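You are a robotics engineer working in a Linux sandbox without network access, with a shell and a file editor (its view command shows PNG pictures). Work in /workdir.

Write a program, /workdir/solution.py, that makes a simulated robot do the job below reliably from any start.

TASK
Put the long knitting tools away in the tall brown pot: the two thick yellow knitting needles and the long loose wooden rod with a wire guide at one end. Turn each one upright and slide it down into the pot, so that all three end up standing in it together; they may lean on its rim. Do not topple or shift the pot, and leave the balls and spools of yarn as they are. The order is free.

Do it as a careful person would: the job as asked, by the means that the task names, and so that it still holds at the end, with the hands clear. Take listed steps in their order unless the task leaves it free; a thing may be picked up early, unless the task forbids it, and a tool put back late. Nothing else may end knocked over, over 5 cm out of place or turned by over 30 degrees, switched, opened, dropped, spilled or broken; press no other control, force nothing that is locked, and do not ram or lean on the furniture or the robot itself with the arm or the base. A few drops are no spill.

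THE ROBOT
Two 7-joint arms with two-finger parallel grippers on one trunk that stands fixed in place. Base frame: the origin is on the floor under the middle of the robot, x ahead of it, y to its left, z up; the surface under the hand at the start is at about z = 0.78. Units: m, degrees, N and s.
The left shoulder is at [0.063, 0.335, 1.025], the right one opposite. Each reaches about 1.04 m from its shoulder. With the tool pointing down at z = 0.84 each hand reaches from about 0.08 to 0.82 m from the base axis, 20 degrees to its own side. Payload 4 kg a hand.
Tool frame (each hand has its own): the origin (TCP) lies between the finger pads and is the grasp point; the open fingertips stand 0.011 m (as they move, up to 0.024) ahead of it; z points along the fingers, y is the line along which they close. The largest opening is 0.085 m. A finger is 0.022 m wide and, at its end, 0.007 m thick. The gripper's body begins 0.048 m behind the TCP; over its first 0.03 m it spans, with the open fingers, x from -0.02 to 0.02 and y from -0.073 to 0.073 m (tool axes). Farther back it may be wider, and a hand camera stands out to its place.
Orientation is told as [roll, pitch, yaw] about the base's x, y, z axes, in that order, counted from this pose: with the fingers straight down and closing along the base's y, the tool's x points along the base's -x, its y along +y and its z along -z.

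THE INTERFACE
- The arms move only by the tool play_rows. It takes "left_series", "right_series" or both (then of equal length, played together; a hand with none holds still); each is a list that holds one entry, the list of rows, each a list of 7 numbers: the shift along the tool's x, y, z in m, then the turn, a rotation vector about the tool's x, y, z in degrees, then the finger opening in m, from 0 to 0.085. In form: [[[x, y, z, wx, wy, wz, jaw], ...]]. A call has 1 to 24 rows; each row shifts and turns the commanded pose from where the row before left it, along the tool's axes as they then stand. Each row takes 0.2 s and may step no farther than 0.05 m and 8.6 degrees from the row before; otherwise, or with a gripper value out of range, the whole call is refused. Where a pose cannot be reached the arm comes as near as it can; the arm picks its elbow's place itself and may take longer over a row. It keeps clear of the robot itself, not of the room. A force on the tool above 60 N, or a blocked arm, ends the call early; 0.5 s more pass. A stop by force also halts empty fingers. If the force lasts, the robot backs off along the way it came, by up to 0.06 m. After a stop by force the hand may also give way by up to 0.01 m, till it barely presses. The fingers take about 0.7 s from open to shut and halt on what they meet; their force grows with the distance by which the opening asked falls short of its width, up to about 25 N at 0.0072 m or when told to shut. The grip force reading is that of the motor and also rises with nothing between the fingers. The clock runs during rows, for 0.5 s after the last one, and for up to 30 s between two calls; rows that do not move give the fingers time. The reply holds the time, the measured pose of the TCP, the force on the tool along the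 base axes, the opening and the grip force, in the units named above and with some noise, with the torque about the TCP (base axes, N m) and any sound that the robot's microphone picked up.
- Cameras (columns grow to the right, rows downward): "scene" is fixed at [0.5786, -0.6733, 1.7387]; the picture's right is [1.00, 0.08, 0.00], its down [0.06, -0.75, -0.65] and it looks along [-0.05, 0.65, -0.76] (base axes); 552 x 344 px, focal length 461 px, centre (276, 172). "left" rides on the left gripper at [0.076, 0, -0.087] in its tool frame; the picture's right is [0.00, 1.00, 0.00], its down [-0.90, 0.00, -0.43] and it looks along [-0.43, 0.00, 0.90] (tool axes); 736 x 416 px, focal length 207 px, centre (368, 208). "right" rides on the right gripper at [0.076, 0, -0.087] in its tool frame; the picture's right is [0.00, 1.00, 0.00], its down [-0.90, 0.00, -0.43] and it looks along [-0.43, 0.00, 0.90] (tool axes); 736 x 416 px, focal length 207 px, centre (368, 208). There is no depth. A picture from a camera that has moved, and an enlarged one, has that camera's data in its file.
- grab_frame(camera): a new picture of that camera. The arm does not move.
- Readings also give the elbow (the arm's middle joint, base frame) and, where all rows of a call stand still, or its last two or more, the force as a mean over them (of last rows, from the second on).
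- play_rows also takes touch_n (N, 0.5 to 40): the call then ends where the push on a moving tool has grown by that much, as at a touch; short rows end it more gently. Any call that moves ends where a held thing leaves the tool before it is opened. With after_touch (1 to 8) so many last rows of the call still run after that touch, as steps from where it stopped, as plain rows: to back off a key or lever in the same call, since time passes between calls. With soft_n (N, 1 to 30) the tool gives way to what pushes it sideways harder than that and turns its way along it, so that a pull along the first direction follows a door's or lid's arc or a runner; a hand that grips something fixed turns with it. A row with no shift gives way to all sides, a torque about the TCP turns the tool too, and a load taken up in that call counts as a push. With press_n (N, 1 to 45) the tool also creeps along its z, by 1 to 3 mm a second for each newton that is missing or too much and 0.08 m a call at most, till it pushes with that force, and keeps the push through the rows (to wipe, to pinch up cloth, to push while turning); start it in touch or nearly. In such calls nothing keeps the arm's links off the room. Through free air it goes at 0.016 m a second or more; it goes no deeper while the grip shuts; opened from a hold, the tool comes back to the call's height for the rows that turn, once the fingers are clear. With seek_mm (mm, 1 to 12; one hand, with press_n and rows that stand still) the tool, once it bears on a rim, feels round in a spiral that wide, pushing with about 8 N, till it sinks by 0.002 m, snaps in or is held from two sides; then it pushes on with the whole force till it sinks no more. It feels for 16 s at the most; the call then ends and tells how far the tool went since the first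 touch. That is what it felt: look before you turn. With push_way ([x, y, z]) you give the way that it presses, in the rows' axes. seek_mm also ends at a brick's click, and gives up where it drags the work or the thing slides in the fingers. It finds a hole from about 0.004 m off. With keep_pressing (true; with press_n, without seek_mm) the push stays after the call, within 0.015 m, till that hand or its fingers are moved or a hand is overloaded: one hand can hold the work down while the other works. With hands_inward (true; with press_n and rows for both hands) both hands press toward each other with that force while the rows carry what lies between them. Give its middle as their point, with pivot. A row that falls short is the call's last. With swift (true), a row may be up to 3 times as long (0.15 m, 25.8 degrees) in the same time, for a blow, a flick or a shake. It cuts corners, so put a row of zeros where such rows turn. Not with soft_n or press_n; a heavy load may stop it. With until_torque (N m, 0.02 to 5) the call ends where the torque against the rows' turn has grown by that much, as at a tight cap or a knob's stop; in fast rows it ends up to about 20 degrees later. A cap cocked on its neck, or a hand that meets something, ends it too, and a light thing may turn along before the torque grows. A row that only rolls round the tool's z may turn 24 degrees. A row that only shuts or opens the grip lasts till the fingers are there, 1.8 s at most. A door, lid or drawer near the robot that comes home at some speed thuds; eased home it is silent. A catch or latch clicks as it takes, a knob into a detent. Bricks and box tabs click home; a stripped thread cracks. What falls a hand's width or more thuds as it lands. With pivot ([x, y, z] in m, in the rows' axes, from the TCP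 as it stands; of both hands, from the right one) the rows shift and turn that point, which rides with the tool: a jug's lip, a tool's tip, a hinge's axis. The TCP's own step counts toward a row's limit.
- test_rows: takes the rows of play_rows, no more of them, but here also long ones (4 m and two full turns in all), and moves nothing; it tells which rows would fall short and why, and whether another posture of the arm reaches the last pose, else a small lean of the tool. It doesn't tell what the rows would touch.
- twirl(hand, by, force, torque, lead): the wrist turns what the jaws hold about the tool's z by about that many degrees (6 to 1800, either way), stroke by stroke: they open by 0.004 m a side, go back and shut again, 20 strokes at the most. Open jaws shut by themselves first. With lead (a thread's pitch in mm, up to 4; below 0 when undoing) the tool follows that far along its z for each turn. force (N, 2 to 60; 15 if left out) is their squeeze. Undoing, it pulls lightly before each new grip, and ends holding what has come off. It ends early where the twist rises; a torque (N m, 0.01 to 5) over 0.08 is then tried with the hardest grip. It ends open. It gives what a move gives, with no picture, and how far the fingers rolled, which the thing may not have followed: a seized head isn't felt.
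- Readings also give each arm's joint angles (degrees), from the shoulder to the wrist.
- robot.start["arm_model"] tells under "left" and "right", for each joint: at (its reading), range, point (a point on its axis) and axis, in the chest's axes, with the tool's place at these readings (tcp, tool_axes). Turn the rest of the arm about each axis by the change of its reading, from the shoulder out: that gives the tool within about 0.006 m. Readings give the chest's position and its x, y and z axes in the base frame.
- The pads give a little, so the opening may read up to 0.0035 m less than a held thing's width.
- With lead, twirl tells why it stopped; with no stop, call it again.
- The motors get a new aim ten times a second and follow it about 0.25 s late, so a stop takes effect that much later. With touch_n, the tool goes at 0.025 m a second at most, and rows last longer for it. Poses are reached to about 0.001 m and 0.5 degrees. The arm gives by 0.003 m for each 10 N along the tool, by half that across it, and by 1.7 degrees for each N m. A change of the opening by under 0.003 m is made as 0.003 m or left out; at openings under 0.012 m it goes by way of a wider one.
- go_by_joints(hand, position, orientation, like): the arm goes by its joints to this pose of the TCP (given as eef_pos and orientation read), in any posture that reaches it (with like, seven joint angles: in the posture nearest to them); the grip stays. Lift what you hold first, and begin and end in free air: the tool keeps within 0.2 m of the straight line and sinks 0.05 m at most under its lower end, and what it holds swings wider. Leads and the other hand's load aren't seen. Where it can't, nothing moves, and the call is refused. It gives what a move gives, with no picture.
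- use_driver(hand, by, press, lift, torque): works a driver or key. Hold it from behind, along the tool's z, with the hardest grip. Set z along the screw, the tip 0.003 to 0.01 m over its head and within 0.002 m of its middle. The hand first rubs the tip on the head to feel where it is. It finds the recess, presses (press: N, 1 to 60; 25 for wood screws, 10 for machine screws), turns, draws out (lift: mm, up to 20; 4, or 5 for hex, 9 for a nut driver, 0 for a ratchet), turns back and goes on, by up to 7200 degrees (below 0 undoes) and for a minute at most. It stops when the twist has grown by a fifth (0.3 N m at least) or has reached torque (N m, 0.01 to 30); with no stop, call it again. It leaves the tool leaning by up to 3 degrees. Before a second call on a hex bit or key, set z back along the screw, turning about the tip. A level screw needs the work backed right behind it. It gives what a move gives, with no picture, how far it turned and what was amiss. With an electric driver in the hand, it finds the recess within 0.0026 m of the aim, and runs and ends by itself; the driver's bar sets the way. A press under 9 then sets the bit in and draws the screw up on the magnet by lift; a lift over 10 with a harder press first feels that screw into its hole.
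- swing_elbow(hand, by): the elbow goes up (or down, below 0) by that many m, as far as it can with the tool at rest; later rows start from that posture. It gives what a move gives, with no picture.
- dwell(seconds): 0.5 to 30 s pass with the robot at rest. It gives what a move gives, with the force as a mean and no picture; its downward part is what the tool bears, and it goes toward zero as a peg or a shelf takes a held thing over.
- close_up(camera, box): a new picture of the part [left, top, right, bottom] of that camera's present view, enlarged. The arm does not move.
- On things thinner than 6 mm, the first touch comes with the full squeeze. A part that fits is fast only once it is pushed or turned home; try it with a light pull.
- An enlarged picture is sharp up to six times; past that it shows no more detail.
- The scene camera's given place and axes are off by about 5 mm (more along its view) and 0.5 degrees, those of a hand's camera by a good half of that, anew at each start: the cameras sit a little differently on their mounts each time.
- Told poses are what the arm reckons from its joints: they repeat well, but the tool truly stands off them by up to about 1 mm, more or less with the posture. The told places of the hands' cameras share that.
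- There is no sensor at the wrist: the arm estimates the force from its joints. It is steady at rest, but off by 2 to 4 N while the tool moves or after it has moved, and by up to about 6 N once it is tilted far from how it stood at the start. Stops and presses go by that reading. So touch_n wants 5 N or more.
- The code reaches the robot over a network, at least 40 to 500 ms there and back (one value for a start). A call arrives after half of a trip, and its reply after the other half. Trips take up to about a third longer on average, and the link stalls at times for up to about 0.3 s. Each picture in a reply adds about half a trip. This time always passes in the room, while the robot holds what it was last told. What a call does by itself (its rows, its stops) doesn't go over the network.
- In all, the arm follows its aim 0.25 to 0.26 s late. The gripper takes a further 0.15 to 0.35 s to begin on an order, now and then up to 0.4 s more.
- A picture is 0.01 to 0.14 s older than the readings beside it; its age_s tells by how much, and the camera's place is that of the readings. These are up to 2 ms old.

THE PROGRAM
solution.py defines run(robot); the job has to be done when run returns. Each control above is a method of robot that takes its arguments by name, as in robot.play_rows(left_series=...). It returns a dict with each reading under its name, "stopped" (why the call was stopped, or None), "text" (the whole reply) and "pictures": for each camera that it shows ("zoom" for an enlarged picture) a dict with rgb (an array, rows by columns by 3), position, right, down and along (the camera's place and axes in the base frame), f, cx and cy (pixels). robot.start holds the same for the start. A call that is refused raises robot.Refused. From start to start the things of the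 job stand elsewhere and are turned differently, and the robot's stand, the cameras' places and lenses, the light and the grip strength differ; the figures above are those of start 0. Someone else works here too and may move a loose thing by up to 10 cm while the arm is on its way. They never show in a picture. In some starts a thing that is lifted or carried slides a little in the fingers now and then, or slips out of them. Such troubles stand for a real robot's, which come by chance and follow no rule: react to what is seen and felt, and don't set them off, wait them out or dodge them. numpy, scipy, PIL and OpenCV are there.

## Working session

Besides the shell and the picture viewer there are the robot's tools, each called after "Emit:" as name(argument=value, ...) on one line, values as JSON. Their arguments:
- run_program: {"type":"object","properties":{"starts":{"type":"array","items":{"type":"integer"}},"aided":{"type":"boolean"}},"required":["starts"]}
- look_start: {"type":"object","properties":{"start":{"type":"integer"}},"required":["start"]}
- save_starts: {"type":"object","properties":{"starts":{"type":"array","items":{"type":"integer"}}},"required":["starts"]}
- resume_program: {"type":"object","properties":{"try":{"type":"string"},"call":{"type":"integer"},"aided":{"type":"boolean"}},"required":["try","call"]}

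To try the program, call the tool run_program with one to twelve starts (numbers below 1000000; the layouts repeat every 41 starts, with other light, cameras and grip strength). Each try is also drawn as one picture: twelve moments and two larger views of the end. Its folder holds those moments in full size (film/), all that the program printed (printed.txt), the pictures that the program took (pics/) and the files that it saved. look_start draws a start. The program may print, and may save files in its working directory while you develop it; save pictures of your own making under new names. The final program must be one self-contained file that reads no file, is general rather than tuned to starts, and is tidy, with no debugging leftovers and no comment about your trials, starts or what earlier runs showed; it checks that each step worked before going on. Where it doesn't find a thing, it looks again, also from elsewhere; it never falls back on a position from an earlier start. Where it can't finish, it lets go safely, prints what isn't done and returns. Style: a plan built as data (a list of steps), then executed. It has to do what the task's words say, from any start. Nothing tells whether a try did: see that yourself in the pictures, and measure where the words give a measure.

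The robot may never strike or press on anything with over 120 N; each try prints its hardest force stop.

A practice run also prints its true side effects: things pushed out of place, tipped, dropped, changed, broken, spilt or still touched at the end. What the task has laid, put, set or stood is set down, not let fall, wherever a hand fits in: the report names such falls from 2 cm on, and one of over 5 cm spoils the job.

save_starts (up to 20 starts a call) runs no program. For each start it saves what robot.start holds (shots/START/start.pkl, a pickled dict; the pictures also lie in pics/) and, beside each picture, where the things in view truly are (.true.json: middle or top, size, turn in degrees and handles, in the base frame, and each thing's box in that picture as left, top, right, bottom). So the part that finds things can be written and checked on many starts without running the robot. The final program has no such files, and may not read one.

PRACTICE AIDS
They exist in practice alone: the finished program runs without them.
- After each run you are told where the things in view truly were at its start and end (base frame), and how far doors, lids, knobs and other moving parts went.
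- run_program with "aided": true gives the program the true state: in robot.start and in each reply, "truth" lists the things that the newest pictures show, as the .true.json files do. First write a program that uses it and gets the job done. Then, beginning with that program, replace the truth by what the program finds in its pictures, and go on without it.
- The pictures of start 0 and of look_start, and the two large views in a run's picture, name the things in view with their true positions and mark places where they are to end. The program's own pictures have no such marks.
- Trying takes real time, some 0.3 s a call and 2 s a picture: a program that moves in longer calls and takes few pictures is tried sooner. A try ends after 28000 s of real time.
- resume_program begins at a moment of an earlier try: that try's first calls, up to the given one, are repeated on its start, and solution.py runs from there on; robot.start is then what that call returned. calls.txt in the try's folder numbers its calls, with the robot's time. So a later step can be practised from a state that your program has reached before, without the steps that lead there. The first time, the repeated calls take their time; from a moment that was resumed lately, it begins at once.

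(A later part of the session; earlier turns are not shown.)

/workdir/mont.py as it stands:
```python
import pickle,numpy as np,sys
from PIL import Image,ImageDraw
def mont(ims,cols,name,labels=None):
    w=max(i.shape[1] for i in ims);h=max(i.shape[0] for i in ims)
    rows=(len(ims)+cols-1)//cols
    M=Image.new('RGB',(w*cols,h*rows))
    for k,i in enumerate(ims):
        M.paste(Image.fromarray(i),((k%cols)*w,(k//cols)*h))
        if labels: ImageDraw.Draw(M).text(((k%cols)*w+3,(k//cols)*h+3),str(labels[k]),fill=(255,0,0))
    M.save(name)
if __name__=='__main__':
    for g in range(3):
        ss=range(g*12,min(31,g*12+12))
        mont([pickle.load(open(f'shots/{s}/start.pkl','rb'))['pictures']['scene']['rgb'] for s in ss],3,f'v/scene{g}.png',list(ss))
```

View /workdir/v/scene0.png

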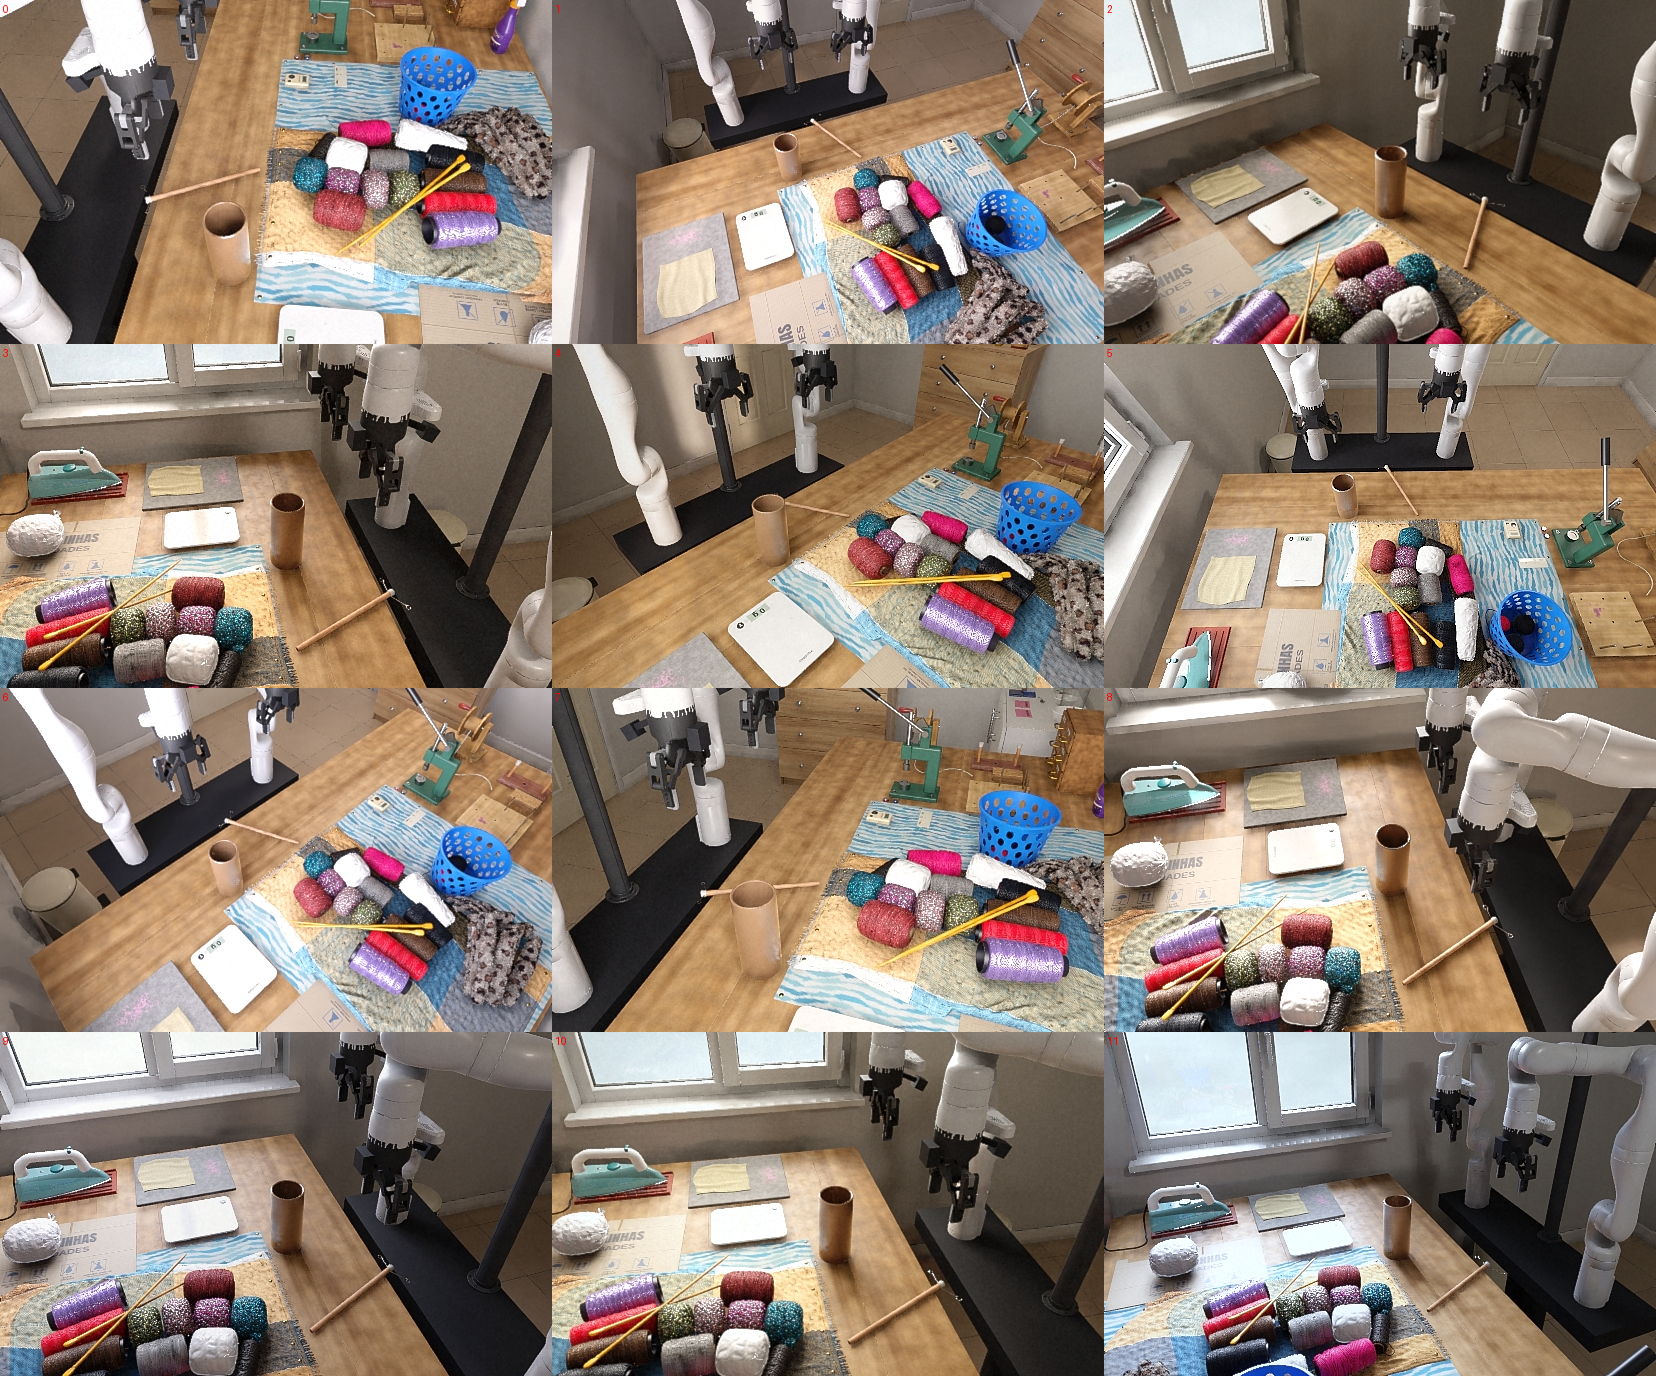

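```bash
cd /workdir; cat > lib0.py <<'E'
import numpy as np, pickle, time
from scipy.spatial.transform import Rotation as Rot
R0=np.diag([-1.,1,-1])
def unit(v): v=np.asarray(v,float); return v/np.linalg.norm(v)
def pose(r,h): return np.array(r[h+'_eef_pos']), Rot.from_euler('xyz',r[h+'_orientation'],degrees=True).as_matrix()@R0
def frame(z,xh):
    z=unit(z); y=unit(np.cross(z,xh)); return np.stack([np.cross(y,z),y,z],1)
def euler(R): return Rot.from_matrix(R@R0).as_euler('xyz',degrees=True).tolist()
def rows(p0,Ra,p1,Rb,jaw,step=.045,ang=8):
    w=Rot.from_matrix(Ra.T@Rb).as_rotvec()
    n=max(1,int(np.ceil(max(np.linalg.norm(p1-p0)/step,np.degrees(np.linalg.norm(w))/ang))))
    out=[];R=Ra
    for i in range(n):
        out.append([*(R.T@(p1-p0)/n),*np.degrees(w/n),jaw]); R=R@Rot.from_rotvec(w/n).as_matrix()
    return [[float(a) for a in r] for r in out]
class B:
    def __init__(s,robot): s.rb=robot; s.r=robot.start; s.jaw={'left':.085,'right':.085}; s.n=0; s.pics=[]
    def move(s,h,p,R,**k):
        rs=rows(*pose(s.r,h),np.array(p,float),R,s.jaw[h],k.pop('step',.045))
        for i in range(0,len(rs),24):
            s.r=s.rb.play_rows(**{h+'_series':[rs[i:i+24]]},**k)
            if s.r['stopped']: print('STOP',s.r['stopped']); break
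        q,Q=pose(s.r,h)
        print(h,'err',np.round(q-p,4),round(np.degrees(Rot.from_matrix(Q.T@R).magnitude()),1),s.r[h+'_joint angles'],s.r[h+'_elbow'],s.r['clock'],list(s.r.get('pictures',{})))
    def grab(s,c):
        r=s.rb.grab_frame(camera=c); p=r['pictures'][c]; s.pics.append(p); return p
    def zoom(s,c,box):
        r=s.rb.close_up(camera=c,box=box); p=r['pictures']['zoom']; s.pics.append(p); print({k:(v.shape if k=='rgb' else v) for k,v in p.items()}); return p
def cam_pose(c,target,xh):
    "tool pose whose camera sits at c and looks at target; xh: hint of tool x"
    C=frame(np.array(target)-np.array(c),xh)
    a=np.arctan2(.43,.90)
    R=C@Rot.from_rotvec([0,a,0]).as_matrix()
    return np.array(c)-R@np.array([.076,0,-.087]),R
E
cat > solution.py <<'E'
import sys; sys.path.insert(0,'/workdir')
from lib0 import *
def run(robot):
    b=B(robot)
    import os; print(os.getcwd())
    p,R=pose(b.r,'right')
    r=robot.test_rows(right_series=[rows(p,R,np.array([.9,0,.9]),R,.085)]); print(r)
    b.move('left',[.35,.35,1.2],R0)
    p,R=cam_pose([.70,-.12,1.12],[.82,-.02,.85],[1,1,0])
    print(p,euler(R))
    b.move('right',[.4,-.2,1.2],Rot.from_euler('z',120,degrees=True).as_matrix().T@R0)
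    b.move('right',p,R)
    print(b.r['text'])
    b.grab('right'); b.zoom('right',[248,70,488,300])
    p,R=cam_pose([.78,-.18,1.08],[.84,-.01,.85],[1,1,0]); b.move('right',p,R); b.grab('right'); b.zoom('right',[248,100,488,300])
    p,R=cam_pose([.68,.02,1.08],[.84,-.01,.85],[1,0,0]); b.move('right',p,R); b.grab('right'); b.zoom('right',[188,100,548,300])
    p,R=cam_pose([.25,.1,1.05],[.33,.08,.78],[-1,0,0]); b.move('left',p,R); b.grab('left'); b.zoom('left',[248,20,488,220])
    p,R=cam_pose([.38,-.1,1.22],[.44,-.16,.98],[-1,0,0]); b.move('right',[.7,-.3,1.2],pose(b.r,'right')[1]); b.move('left',p,R); b.grab('left'); b.zoom('left',[288,140,448,280])
    b.grab('scene')
    pickle.dump(b.pics,open('pics.pkl','wb'))
E
```

```text
(no output)
```

Emit:
run_program(starts=[0], aided=true)

```text
start 0: the program ran to its end; ended at 30 s after 20 calls; force stops 0; side effects: none; picture: runs/003_start0/film.png
truly, at the start (base frame, m): thick knitting needle middle [0.864, 0.018, 0.862], turned 137.0 degrees; needle pot middle [0.44, -0.16, 0.88], turned -90.0 degrees; thick knitting needle middle [0.837, -0.003, 0.844], turned -48.0 degrees; thread-guide mast middle [0.326, 0.084, 0.785], turned -65.0 degrees
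truly, at the end (base frame, m): thick knitting needle middle [0.864, 0.018, 0.862], turned 137.0 degrees; needle pot middle [0.44, -0.16, 0.88], turned -90.0 degrees; thick knitting needle middle [0.837, -0.003, 0.844], turned -48.0 degrees; thread-guide mast middle [0.326, 0.084, 0.785], turned -65.0 degrees; roll of cotton twine middle [0.686, -0.013, 0.836], turned 79.0 degrees; ball of ladder ribbon middle [0.613, 0.104, 0.833], turned 75.0 degrees; kitchen scale middle [0.67, -0.33, 0.789], turned -90.0 degrees; kitchen scale tare button middle [0.584, -0.385, 0.799], slid to -0.0 (shut 0.0, open 0.002); ball of ladder ribbon middle [0.693, 0.073, 0.832], turned 80.0 degrees
truly, parts that move: lever of the button press turns from 0 (shut) to 62 (open) degrees: -0 at the start, -0 to -0 on the way, -0 at the end; kitchen scale tare button slides from 0 (shut) to 2 (open) mm: -0 at the start, -0 to -0 on the way, -0 at the end
0.16, -0.1]
left_width: 0.0853
left_gripper_force: 0.0
left_joint angles: [64.4, -8.1, 58.4, 82.1, 7.0, 102.0, 175.1]
left_elbow: [0.044, 0.3829, 1.4421]
right_eef_pos: [0.7246, -0.1039, 1.0093]
right_orientation: [5.6, 55.2, -130.5]
right_wrist_force: [-2.7, 2.2, -1.9]
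right_ft_torque: [-0.13, -0.22, -0.37]
right_width: 0.0853
right_gripper_force: 0.0
right_joint angles: [-7.5, 35.4, -21.5, 93.7, -72.8, 19.0, 105.5]
right_elbow: [0.2991, -0.3669, 1.3691]
right joints allow a turn about the tool's z of: [280.0, -200.0]
chest position: [-0.0, -0.0001, 1.0248]
chest axes: [[1.0, 0.0, 0.0], [0.0, 1.0, 0.0], [0.0, 0.0, 1.0]]
{'position': array([ 0.699 , -0.1179,  1.1209]), 'right': array([ 0.7045, -0.7075,  0.0559]), 'down': array([-0.594 , -0.6309, -0.4992]), 'along': array([ 0.3884,  0.3184, -0.8647]), 'f': 374.8, 'cx': 368.0, 'cy': 249.6, 'age_s': 0.031, 'rgb': (416, 736, 3)}
right err [-0.0009  0.002  -0.0001] 0.6 [-11.8, 49.7, -17.6, 76.7, -68.0, 40.4, 88.1] [0.3719, -0.4011, 1.2982] 13.1 []
{'position': array([ 0.779 , -0.1781,  1.0794]), 'right': array([ 0.6738, -0.6653, -0.3215]), 'down': array([-0.71  , -0.4623, -0.5313]), 'along': array([ 0.2048,  0.5862, -0.7838]), 'f': 431.1, 'cx': 368.0, 'cy': 224.6, 'age_s': 0.044, 'rgb': (416, 736, 3)}
right err [ 0.0014  0.0002 -0.0006] 0.4 [73.7, 55.7, 58.8, 88.6, -176.0, -8.8, 129.8] [0.1659, 0.004, 1.257] 17.6 []
{'position': array([0.6803, 0.0205, 1.0792]), 'right': array([-0.0077, -0.9914,  0.1301]), 'down': array([-0.8191, -0.0684, -0.5696]), 'along': array([ 0.5736, -0.111 , -0.8115]), 'f': 423.7, 'cx': 368.0, 'cy': 224.4, 'age_s': 0.033, 'rgb': (416, 736, 3)}
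left err [-0.0006  0.0001 -0.0008] 0.3 [69.8, 17.5, 43.7, 110.1, -21.6, 65.3, 163.9] [0.112, 0.2099, 1.425] 21.1 []
{'position': array([0.2494, 0.0999, 1.0489]), 'right': array([-0.0016,  0.9973, -0.0738]), 'down': array([0.9583, 0.0227, 0.2848]), 'along': array([ 0.2858, -0.0703, -0.9557]), 'f': 431.1, 'cx': 368.0, 'cy': 391.0, 'age_s': 0.046, 'rgb': (416, 736, 3)}
right err [ 0.0014  0.0002 -0.0014] 0.2 [22.9, 10.1, 18.3, 96.6, -154.3, -15.4, 156.2] [0.132, -0.306, 1.439] 25.6 []
left err [-0.0011 -0.0007 -0.0007] 0.3 [52.1, 42.7, 36.7, 35.9, -43.8, 108.7, 145.1] [0.2421, 0.1071, 1.331] 27.9 []
{'position': array([ 0.3793, -0.1015,  1.2195]), 'right': array([ 0.0015,  0.9703, -0.242 ]), 'down': array([0.972 , 0.0554, 0.2286]), 'along': array([ 0.2351, -0.2356, -0.943 ]), 'f': 615.8, 'cx': 368.0, 'cy': 202.1, 'age_s': 0.029, 'rgb': (416, 736, 3)}
```

```bash
cd /workdir; ls -R runs/003_start0 | head -70; head -c 2500 runs/003_start0/printed.txt; cat runs/003_start0/calls.txt | cut -c1-200
```

```text
runs/003_start0:
calls.txt
film
film.png
pics
pics.pkl
printed.txt
solution.py

runs/003_start0/film:
00_0s.png
01_8s.png
02_8s.png
03_13s.png
04_13s.png
05_18s.png
06_18s.png
07_26s.png
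08_26s.png
09_29s.png
10_29s.png
11_30s.png

runs/003_start0/pics:
000_left.json
000_left.png
000_right.json
000_right.png
000_scene.json
000_scene.png
006_right.json
006_right.png
007_zoom.json
007_zoom.png
010_right.json
010_right.png
011_zoom.json
011_zoom.png
013_right.json
013_right.png
014_zoom.json
014_zoom.png
017_left.json
017_left.png
018_zoom.json
018_zoom.png
022_left.json
022_left.png
023_zoom.json
023_zoom.png
024_scene.json
024_scene.png
/workdir/runs/003_start0
{'stopped': None, 'text': 'right hand would fall short: row 9, 10, 11, 12, 13, 14, 15 (row 9: joint 4 at its end (1 is at the shoulder); short by 0.006 m and 0.0 degrees; no clear posture reaches the last pose from here)', 'right hand would fall short': 'row 9, 10, 11, 12, 13, 14, 15 (row 9: joint 4 at its end (1 is at the shoulder); short by 0.006 m and 0.0 degrees; no clear posture reaches the last pose from here)', 'truth': [{'name': 'thick knitting needle', 'centre': [0.864, 0.018, 0.862], 'size': [0.016, 0.007, 0.402], 'yaw': 137.0, 'tilt': 92, 'foot_top_z': [0.85, 0.873]}, {'name': 'needle pot', 'centre': [0.44, -0.16, 0.88], 'size': [0.09, 0.09, 0.2], 'yaw': -90.0, 'tilt': 0, 'foot_top_z': [0.78, 0.98]}, {'name': 'thick knitting needle', 'centre': [0.837, -0.003, 0.844], 'size': [0.016, 0.007, 0.402], 'yaw': -48.0, 'tilt': 105, 'foot_top_z': [0.786, 0.903]}, {'name': 'thread-guide mast', 'centre': [0.326, 0.084, 0.785], 'size': [0.112, 0.017, 0.319], 'yaw': -65.0, 'tilt': 90, 'foot_top_z': [0.768, 0.803]}], 'pictures': {}}
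left err [-0.0003 -0.0005 -0.001 ] 0.1 [64.5, -8.2, 58.4, 82.2, 7.0, 102.0, 175.1] [0.044, 0.3829, 1.4421] 3.8 []
[ 0.72433436 -0.10394575  1.00821852] [5.277041832074548, 55.33861239360827, -130.65551845814034]
right err [ 0.0004  0.0001 -0.0001] 0.1 [28.7, 7.7, 9.9, 69.9, -1.3, 102.6, 40.6] [0.1131, -0.307, 1.4419] 7.6 []
right err [0.0003 0.     0.0011] 0.3 [-7.5, 35.4, -21.5, 93.7, -72.8, 19.0, 105.5] [0.2991, -0.3669, 1.3691] 10.7 []
clock: 10.7
left_eef_pos: [0.35, 0.3496, 1.1992]
left_orientation: [-0.1, 0.0, 0.0]
left_wrist_force: [-1.6, -0.8, 1.3]
left_ft_torque: [0.24, -0.16, -0.1]
left_width: 0.0853
left_gripper_force: 0.0
left_joint angles: [64.4, -8.1, 58.4, 82.1, 7.0, 102.0, 175.1]
left_elbow: [0.044, 0.3829, 1.4421]
right_eef_pos: [0.7246, -0.1039, 1.0093]
right_orientation: [5.6, 55.2, -130.5]
right_wrist_force: [-2.7, 2.2, -1.9]
right_ft_torque: [-0.13, -0.22, -0.37]
right_width: 0.0853
right_gripper_force: 0.0
right_joint angles: [-7.5, 35.4, -21.5, 93.7, -72.8, 19.0, 105.5]
right_elbow: [0.2991, -0.3669, 1.3691]
right joints allow a turn about the tool's z of: [280.0, -200.0]
chest position: [-0.0, -0.0001, 1.0248]
chest axes: [[1.0, 0.0, 0.0], [0.0, 1.0, 0.0], [0.0, 0.0, 1.0]]
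{'position': array([ 0.699 , -0.1179,  1.1209]), 'right': array([ 0.7045, -0.7075,  0.0559]), 'down': array([-0.594 , -0.6309, -0.4992]), 'along': array([ 0.3884,  0.3184, -0.8647]), 'f': 374.8, 'cx': 368.0, 'cy':1 0.2 s test_rows
2 3.8 s play_rows
3 7.6 s play_rows
4 10.7 s play_rows
5 11.0 s grab_frame
6 11.5 s close_up
7 13.1 s play_rows
8 13.4 s grab_frame
9 14.0 s close_up
10 17.6 s play_rows
11 17.9 s grab_frame
12 18.4 s close_up
13 21.1 s play_rows
14 21.5 s grab_frame
15 21.9 s close_up
16 25.6 s play_rows
17 27.9 s play_rows
18 28.2 s grab_frame
19 28.8 s close_up
20 29.3 s grab_frame
```

View /workdir/runs/003_start0/film.png

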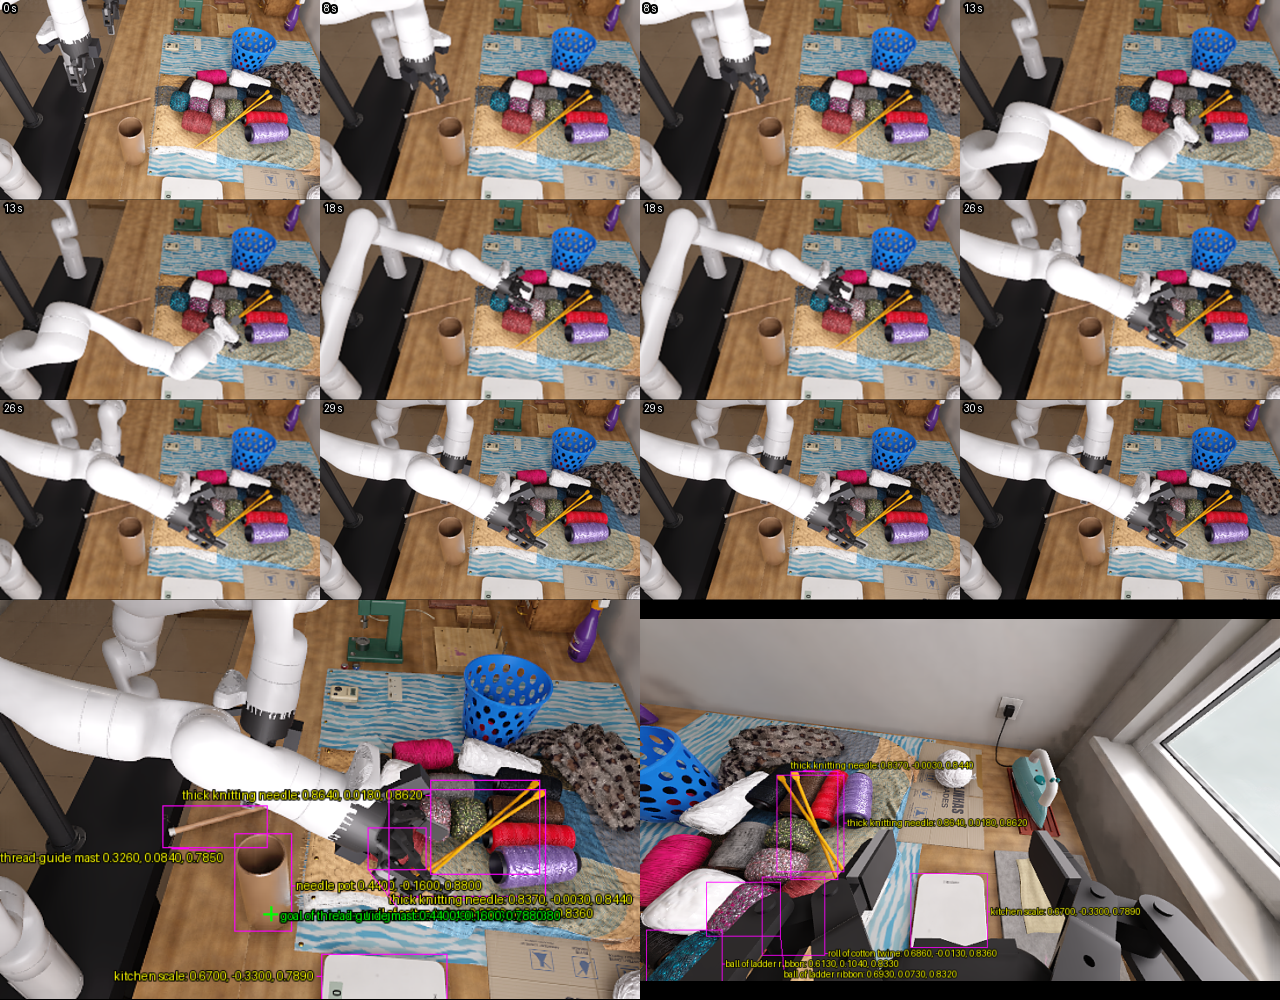

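```bash
cd /workdir; cat > mm.py <<'E'
import sys,glob,numpy as np
from PIL import Image
from mont import mont
out=sys.argv[1];cols=int(sys.argv[2]);fs=sys.argv[3:]
mont([np.array(Image.open(f).convert('RGB')) for f in fs],cols,out,[f[-28:] for f in fs])
E
P=runs/003_start0/pics; python3 mm.py v/a.png 2 $P/006*.png $P/007*.png $P/010*.png $P/011*.png $P/013*.png $P/014*.png;  python3 mm.py v/b.png 2 $P/017*.png $P/018*.png $P/022*.png $P/023*.png
```

```text
(no output)
```

View /workdir/v/a.png

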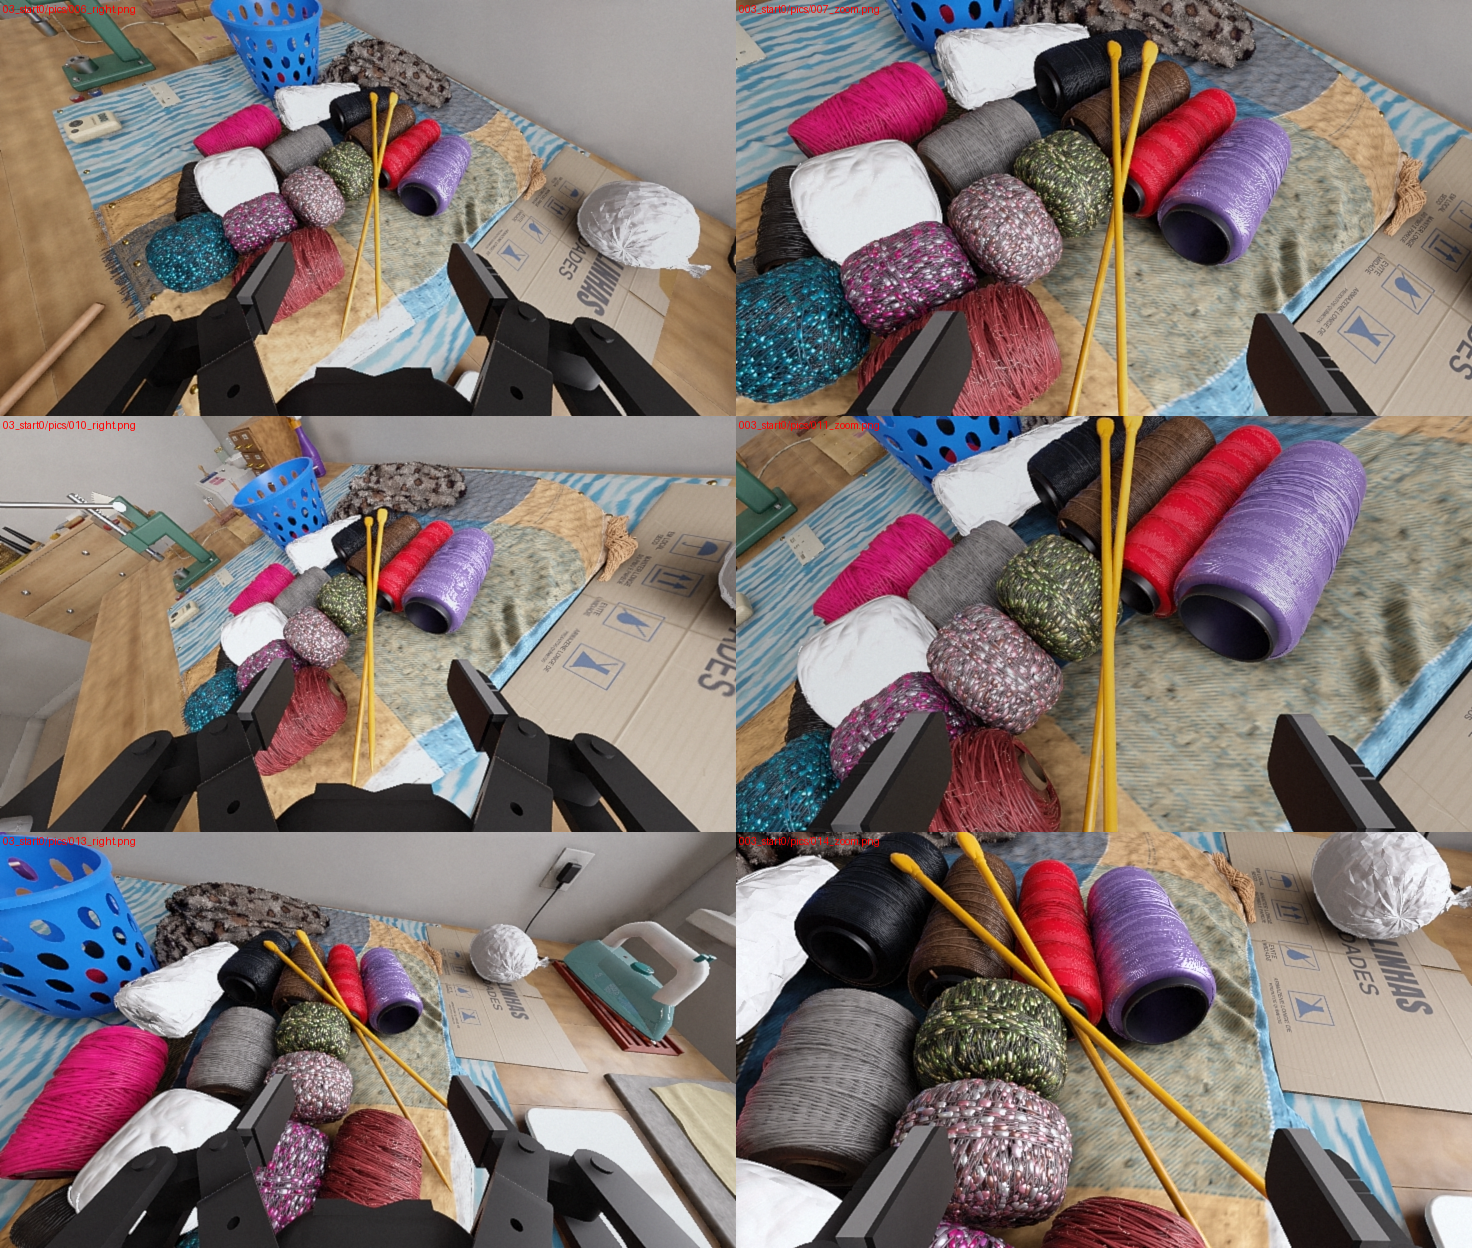

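View /workdir/v/b.png

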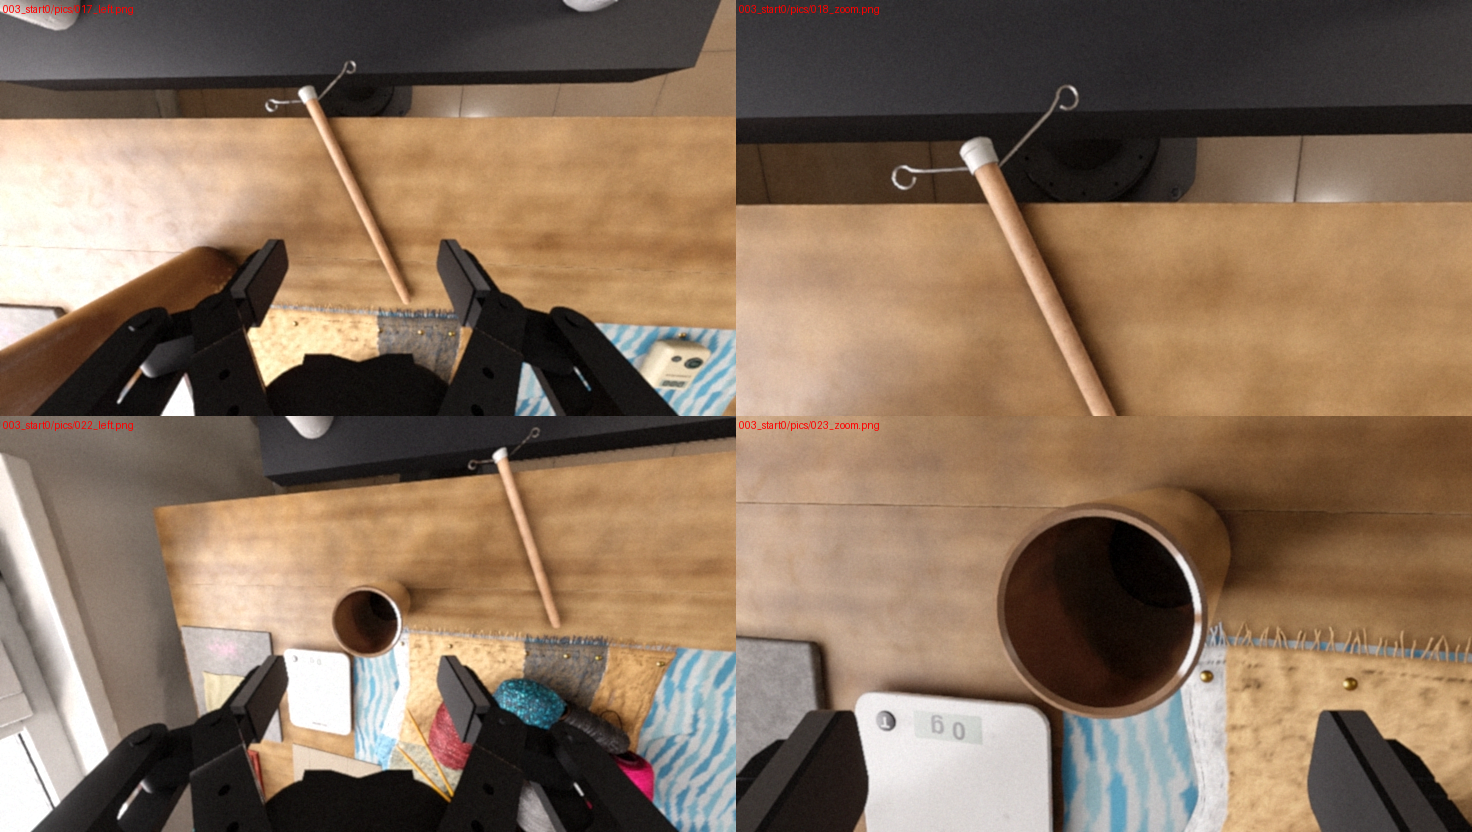

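```bash
cd /workdir; cat > kin0.py <<'E'
import numpy as np
from scipy.spatial.transform import Rotation as Rot
class Arm:
    def __init__(s,start,h):
        m=start['arm_model'][h]; c=np.array(start['chest position']); A=np.array(start['chest axes'])
        s.q0=np.array(m['at']); s.lim=np.array(m['range']); s.P=np.array(m['point'])@A+c; s.W=np.array(m['axis'])@A
        s.W/=np.linalg.norm(s.W,axis=1)[:,None]
        s.tcp=np.array(m['tcp'])@A+c; s.R=Rot.from_matrix((np.array(m['tool_axes'])@A).T).as_matrix()
    def fk(s,q):
        q=np.atleast_2d(q); n=len(q); R=np.tile(np.eye(3),(n,1,1)); t=np.zeros((n,3)); P=[];W=[]
        for i in range(7):
            p=R@s.P[i]+t; P.append(p); W.append(R@s.W[i])
            R=R@Rot.from_rotvec(np.radians(q[:,i]-s.q0[i])[:,None]*s.W[i]).as_matrix(); t=p-R@s.P[i]
        return R@s.tcp+t,R@s.R,np.stack(P,1),np.stack(W,1)
    def ik(s,p,R,q,it=60,margin=5):
        q=np.array(np.atleast_2d(q),float)
        for _ in range(it):
            t,Q,P,W=s.fk(q)
            e=np.concatenate([p-t,.3*Rot.from_matrix(R@Q.transpose(0,2,1)).as_rotvec()],1)
            J=np.concatenate([np.cross(W,t[:,None]-P),.3*W],2).transpose(0,2,1)
            d=(J.transpose(0,2,1)@np.linalg.solve(J@J.transpose(0,2,1)+4e-4*np.eye(6),e[...,None]))[...,0]
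            d*=np.minimum(1,.4/(np.abs(d).max(1,keepdims=True)+1e-9))
            q=np.clip(q+np.degrees(d),s.lim[:,0]+margin,s.lim[:,1]-margin)
        return q,np.linalg.norm(e,axis=1)
E
cat > t1.py <<'E'
import pickle,time
from kin0 import *; from lib0 import *
np.set_printoptions(precision=3,suppress=True,linewidth=150)
d=pickle.load(open('shots/0/start.pkl','rb')); a=Arm(d,'right')
qs=[[30.7, 2.8, 0.6, 71.3, -0.5, 105.9, 149.7],[28.7, 7.7, 9.9, 69.9, -1.3, 102.6, 40.6],[-7.5, 35.4, -21.5, 93.7, -72.8, 19.0, 105.5],[-11.8, 49.7, -17.6, 76.7, -68.0, 40.4, 88.1],[73.7, 55.7, 58.8, 88.6, -176.0, -8.8, 129.8],[22.9, 10.1, 18.3, 96.6, -154.3, -15.4, 156.2]]
t,R,P,W=a.fk(np.array(qs)); print(t)
for i in range(5):
    q=np.array(qs[i]); w=Rot.from_matrix(R[i].T@R[i+1]).as_rotvec()
    for u in np.linspace(0,1,40):
        q,e=a.ik(t[i]+u*(t[i+1]-t[i]),R[i]@Rot.from_rotvec(w*u).as_matrix(),q,4,0)
    print(q,e,qs[i+1])
rng=np.random.default_rng(0)
for dx,dy in [(0,0),(.1,.1),(.05,-.1),(0,-.1),(.1,-.1)]:
  for tilt in [15,25,35,45,55]:
    g=np.array([.775+dx,-.078+dy,.858]); u=unit([.68,.73,0]); T=np.radians(tilt)
    Rg=frame(np.sin(T)*u-np.cos(T)*np.array([0,0,1]),u)
    q,e=a.ik(g,Rg,rng.uniform(a.lim[:,0],a.lim[:,1],(100,7))*.6)
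    ok=e<1e-3; P=a.fk(q)[2]
    if ok.any():
        k=np.argmax(np.where(ok&(q[:,1]>0)&(q[:,5]>0),P[:,3,2],0)); print(dx,dy,tilt,ok.sum(),q[k],P[k,3],P[k,5])
    else: print(dx,dy,tilt,'no')
E
time python3 t1.py
```

```text
[[ 0.337 -0.165  1.222]
 [ 0.4   -0.201  1.2  ]
 [ 0.724 -0.104  1.01 ]
 [ 0.78  -0.128  0.976]
 [ 0.719  0.005  0.972]
 [ 0.701 -0.3    1.199]]
[[ 30.466   7.684  12.073  69.961  -1.589 102.609  40.927]] [0.] [28.7, 7.7, 9.9, 69.9, -1.3, 102.6, 40.6]
[[ -3.27   34.403 -14.743  93.878 -77.487  22.341 107.956]] [0.] [-7.5, 35.4, -21.5, 93.7, -72.8, 19.0, 105.5]
[[-11.66   49.658 -17.326  76.707 -68.22   40.542  88.187]] [0.] [-11.8, 49.7, -17.6, 76.7, -68.0, 40.4, 88.1]
[[  73.635   55.62    58.631   88.598 -175.      -8.807  128.953]] [0.001] [73.7, 55.7, 58.8, 88.6, -176.0, -8.8, 129.8]
[[  34.215   10.66    32.159   96.946 -166.53   -14.424  167.05 ]] [0.] [22.9, 10.1, 18.3, 96.6, -154.3, -15.4, 156.2]
0 0 15 59 [ 16.825  63.967   2.25   35.577 -10.455  67.828  33.87 ] [ 0.424 -0.226  1.209] [ 0.72  -0.137  1.157]
0 0 25 65 [ 15.063  56.924   2.875  54.664 -21.095  48.95   44.328] [ 0.402 -0.244  1.254] [ 0.686 -0.174  1.138]
0 0 35 70 [ 12.887  53.42    2.863  68.003 -39.634  35.301  63.483] [ 0.391 -0.26   1.275] [ 0.654 -0.208  1.111]
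0 0 45 91 [  4.581  53.068  -8.52   77.68  -58.667  23.599  89.24 ] [ 0.395 -0.309  1.278] [ 0.626 -0.238  1.077]
0 0 55 90 [   7.708   53.871    1.398   85.164 -100.856   33.323  127.778] [ 0.398 -0.29   1.273] [ 0.602 -0.264  1.035]
0.1 0.1 15 no
0.1 0.1 25 no
0.1 0.1 35 32 [ 18.119  80.139   8.697   7.    -27.326  63.056  34.036] [ 0.456 -0.206  1.096] [ 0.754 -0.108  1.111]
0.1 0.1 45 66 [ 16.956  69.29    3.433  38.578 -41.009  38.272  55.317] [ 0.438 -0.221  1.173] [ 0.726 -0.138  1.077]
0.1 0.1 55 68 [ 13.787  67.362  -1.787  51.538 -67.065  27.433  86.045] [ 0.438 -0.243  1.187] [ 0.702 -0.164  1.035]
0.05 -0.1 15 61 [  8.345  72.844   7.997  15.511 -17.521  80.463  41.515] [ 0.459 -0.277  1.148] [ 0.77  -0.237  1.157]
0.05 -0.1 25 66 [  6.878  62.649   7.116  42.028 -26.946  59.03   53.123] [ 0.432 -0.291  1.217] [ 0.736 -0.274  1.138]
0.05 -0.1 35 81 [  2.169  58.618   0.74   56.281 -36.202  44.831  66.716] [ 0.419 -0.322  1.244] [ 0.704 -0.308  1.111]
0.05 -0.1 45 80 [  0.763  57.352   3.446  66.455 -61.679  39.653  91.358] [ 0.414 -0.331  1.251] [ 0.676 -0.338  1.077]
0.05 -0.1 55 89 [ -7.177  58.918  -7.632  73.107 -77.022  35.121 114.196] [ 0.416 -0.381  1.243] [ 0.652 -0.364  1.035]
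0 -0.1 15 63 [  8.597  59.62    1.927  45.187 -12.354  63.98   43.608] [ 0.42  -0.281  1.237] [ 0.72  -0.237  1.157]
0 -0.1 25 74 [  7.85   54.435   6.471  60.251 -28.947  49.841  57.988] [ 0.4   -0.289  1.269] [ 0.686 -0.274  1.138]
0 -0.1 35 75 [  2.664  51.969   1.272  71.3   -42.648  38.418  74.824] [ 0.391 -0.32   1.284] [ 0.654 -0.308  1.111]
0 -0.1 45 78 [  6.407  52.051  13.41   80.156 -77.839  41.975 105.332] [ 0.391 -0.299  1.282] [ 0.626 -0.338  1.077]
0 -0.1 55 81 [ -1.746  53.579   3.255  85.936 -93.524  41.369 127.413] [ 0.398 -0.346  1.274] [ 0.602 -0.364  1.035]
0.1 -0.1 15 no
0.1 -0.1 25 no
0.1 -0.1 35 75 [  3.351  67.458   6.033  36.221 -36.598  55.311  60.45 ] [ 0.448 -0.313  1.185] [ 0.754 -0.308  1.111]
0.1 -0.1 45 82 [  2.255  64.38    8.389  50.183 -58.251  46.564  81.291] [ 0.44  -0.321  1.206] [ 0.726 -0.338  1.077]
0.1 -0.1 55 89 [ -6.361  64.837  -7.949  58.406 -65.075  37.404  99.868] [ 0.437 -0.378  1.204] [ 0.702 -0.364  1.035]
real	0m1.403s
user	0m1.460s
sys	0m0.056s
```

```bash
cd /workdir; cat > solution.py <<'E'
import sys; sys.path.insert(0,'/workdir')
from lib0 import *; from kin0 import *
np.set_printoptions(precision=3,suppress=True,linewidth=200)
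Z=np.array([0,0,1.])
def az(a): return np.array([np.cos(np.radians(a)),np.sin(np.radians(a)),0])
def run(robot):
    b=B(robot); arm=Arm(robot.start,'right'); h='right'
    def T(tag=''):
        t=[x for x in b.r['truth'] if any(k in x['name'] for k in('needle','mast'))]
        print('  T',tag,b.r['clock'],b.r[h+'_width'],b.r[h+'_wrist_force'],[(x['name'][:3],x['centre'],x['yaw'],x['tilt']) for x in t]); return t
    def jaw(w):
        b.jaw[h]=w; b.r=robot.play_rows(right_series=[[[0,0,0,0,0,0,w]]*3]); print('jaw',b.r[h+'_width'],b.r[h+'_gripper_force'],b.r['stopped'])
    def goj(p,R,seed):
        q,e=arm.ik(p,R,seed); b.r=robot.go_by_joints(hand=h,position=list(map(float,p)),orientation=euler(R),like=q[0].tolist())
        print('goj',q[0],e,b.r[h+'_joint angles'],b.r['clock'],b.r['stopped'])
    def mv(p,R,**k):
        b.move(h,p,R,**k); T()
        if b.r['stopped']: print(b.r['text'])
    t=T('start'); pot=np.array([x for x in t if 'pot' in x['name']][0]['centre']); off=pot-[.44,-.16,.88]
    b.move('left',[.35,.4,1.2],R0)
    jobs=[(np.array([.864,.018,.862])+off,unit(az(47)+Z*.0),.13,45,.33,(-.022,.0),70),
          (np.array([.837,-.003,.844])+off,unit(az(42)*np.cos(.27)+Z*np.sin(.27)),.09,45,.29,(-.02,-.02),70),
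          (np.array([.326,.084,.787])+off,az(25),.075,20,.235,(.0,.024),70)]
    for n,(c,u,s,tilt,L,foot,lean) in enumerate(jobs):
        g=c-s*u; uh=unit(u*[1,1,0]); a=np.radians(tilt); z=np.sin(a)*uh-np.cos(a)*Z; Rg=frame(z,uh)
        if n<2: g=g-.006*z
        else: g=g-.019*z
        if n==0: goj(np.array([.45,-.25,1.25]),frame([.3,.1,-1],[1,.5,0]),[10,20,0,80,0,70,0])
        goj(g-.06*z+.1*Z,Rg,[10,50,0,70,-40,35,60]); T()
        jaw(.032); b.grab(h); mv(g-.05*z,Rg); b.grab(h)
        mv(g,Rg,step=.02)
        jaw(0); T(); b.grab(h)
        mv(g+.05*Z,Rg,step=.015); mv(g+.15*Z,Rg,step=.03); b.grab(h); b.grab('scene')
        ul=Rg.T@u
        pot=np.array([x for x in T() if 'pot' in x['name']][0]['centre'])
        ya=az(50); Ru=frame(-Z,ya)@frame(ul,[0,0,1]).T
        lu=az(lean); lv=np.cross(Z,lu); f=pot+foot[0]*lu+foot[1]*lv; f[2]=1.02
        mv((g+f)/2*[1,1,0]+1.25*Z,Rg@Rot.from_rotvec(.5*Rot.from_matrix(Rg.T@Ru).as_rotvec()).as_matrix())
        mv(f+L*Z,Ru); b.grab(h); b.grab('scene'); b.grab('left')
        f[2]=.81; mv(f+L*Z,Ru,step=.03); f[2]=.77; mv(f+L*Z,Ru,touch_n=5); b.grab(h); b.grab('left')
        p,_=pose(b.r,h); f=p-L*Z+.002*Z
        Q=Rot.from_rotvec(np.radians(11 if n<2 else 3)*np.cross(Z,lu)).as_matrix(); mv(f+Q@Z*L,Q@Ru,step=.01)
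        jaw(.04); p,R=pose(b.r,h); mv(p-.05*unit(R[:,2]*[1,1,0])-.03*R[:,2],R); b.grab(h); b.grab('scene');b.grab('left')
        p,R=pose(b.r,h); mv(p+.15*Z,R)
    pickle.dump(b.pics,open('pics.pkl','wb'))
E
```

```text
(no output)
```

Emit:
run_program(starts=[0], aided=true)

```text
start 0: the program ran to its end; ended at 140 s after 86 calls; force stops 0; side effects: needle pot tipped; needle pot was pushed out of place; picture: runs/004_start0/film.png
truly, at the start (base frame, m): thick knitting needle middle [0.864, 0.018, 0.862], turned 137.0 degrees; needle pot middle [0.44, -0.16, 0.88], turned -90.0 degrees; thick knitting needle middle [0.837, -0.003, 0.844], turned -48.0 degrees; thread-guide mast middle [0.326, 0.084, 0.785], turned -65.0 degrees
truly, at the end (base frame, m): thick knitting needle middle [0.484, 0.105, 0.788], turned -5.0 degrees; needle pot middle [0.468, -0.018, 0.824], turned -11.0 degrees; thick knitting needle middle [0.841, 0.008, 0.843], turned 130.0 degrees; thread-guide mast middle [0.594, 0.023, 0.798], turned -147.0 degrees; lever of the button press middle [0.543, 0.732, 1.087], turned to -0.0 degrees (shut 0.0, open 62.0)
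truly, parts that move: lever of the button press turns from 0 (shut) to 62 (open) degrees: -0 at the start, -0 to -0 on the way, -0 at the end; kitchen scale tare button slides from 0 (shut) to 2 (open) mm: -0 at the start, -0 to -0 on the way, -0 at the end
5.0, 90)]
  T  114.8 0.0133 [-0.4, 0.4, -3.4] [('thi', [0.441, -0.126, 0.974], -33.0, 20), ('nee', [0.44, -0.16, 0.88], -90.0, 0), ('thi', [0.841, 0.008, 0.843], 130.0, 105), ('thr', [0.324, 0.092, 0.934], -65.0, 90)]
right err [0.    0.001 0.001] 0.0 [97.9, -24.5, 46.3, 95.2, -1.2, 62.3, -91.8] [0.091, -0.498, 1.41] 118.8 []
  T  118.8 0.0133 [-0.5, 1.1, -2.0] [('thi', [0.444, -0.133, 0.976], -33.0, 18), ('nee', [0.44, -0.16, 0.88], -90.0, 0), ('thi', [0.841, 0.008, 0.843], 130.0, 105), ('thr', [0.4, -0.048, 1.191], -133.0, 52)]
right err [-0.  0.  0.] 0.5 [64.2, -34.2, 38.9, 120.9, -23.3, 24.8, -131.9] [-0.035, -0.5431, 1.3751] 122.1 []
  T  122.1 0.0133 [-3.6, 3.9, -2.1] [('thi', [0.474, -0.151, 0.976], -32.0, 18), ('nee', [0.44, -0.16, 0.88], -90.0, 0), ('thi', [0.841, 0.008, 0.843], 130.0, 105), ('thr', [0.44, -0.134, 1.172], 151.0, 5)]
right err [-0.     0.001  0.033] 0.3 [-40.4, 1.3, -25.6, 145.2, -99.0, 59.2, -35.7] [0.0609, -0.339, 1.446] 130.3 []
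  T  130.3 0.0133 [-2.2, 2.7, -2.8] [('thi', [0.484, 0.105, 0.788], -5.0, 91), ('nee', [0.469, -0.018, 0.824], -11.0, 90), ('thi', [0.841, 0.008, 0.843], 130.0, 105), ('thr', [0.443, -0.124, 1.065], 152.0, 42)]
right err [0.    0.001 0.072] 0.4 [-61.4, 2.8, -47.1, 144.8, -98.9, 57.8, -35.0] [0.0611, -0.3479, 1.4451] 131.6 []
  T  131.6 0.0133 [-3.5, 1.6, -1.4] [('thi', [0.484, 0.105, 0.788], -5.0, 91), ('nee', [0.468, -0.018, 0.824], -11.0, 90), ('thi', [0.841, 0.008, 0.843], 130.0, 105), ('thr', [0.443, -0.124, 1.064], 152.0, 43)]
right err [0. 0. 0.] 0.3 [-59.5, -1.4, -48.4, 143.0, -99.1, 55.3, -40.3] [0.0461, -0.3209, 1.4451] 133.8 []
  T  133.8 0.0133 [-2.1, 0.1, -2.7] [('thi', [0.484, 0.105, 0.788], -5.0, 91), ('nee', [0.468, -0.018, 0.824], -11.0, 90), ('thi', [0.841, 0.008, 0.843], 130.0, 105), ('thr', [0.448, -0.113, 1.064], 152.0, 40)]
jaw 0.04 0.0 None
right err [-0.     0.    -0.001] 0.4 [-69.7, -9.0, -29.6, 145.1, -77.4, 76.5, -43.2] [0.03, -0.2671, 1.44] 136.9 []
  T  136.9 0.04 [-1.5, 4.3, -2.1] [('thi', [0.484, 0.105, 0.788], -5.0, 91), ('nee', [0.468, -0.018, 0.824], -11.0, 90), ('thi', [0.841, 0.008, 0.843], 130.0, 105), ('thr', [0.594, 0.023, 0.798], -147.0, 90)]
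right err [-0.001 -0.001  0.001] 0.3 [-72.0, -24.2, -20.2, 121.4, -73.1, 99.5, -75.2] [0.0009, -0.166, 1.4081] 140.0 []
  T  140.0 0.04 [-2.9, 1.9, -2.6] [('thi', [0.484, 0.105, 0.788], -5.0, 91), ('nee', [0.468, -0.018, 0.824], -11.0, 90), ('thi', [0.841, 0.008, 0.843], 130.0, 105), ('thr', [0.594, 0.023, 0.798], -147.0, 90)]
```

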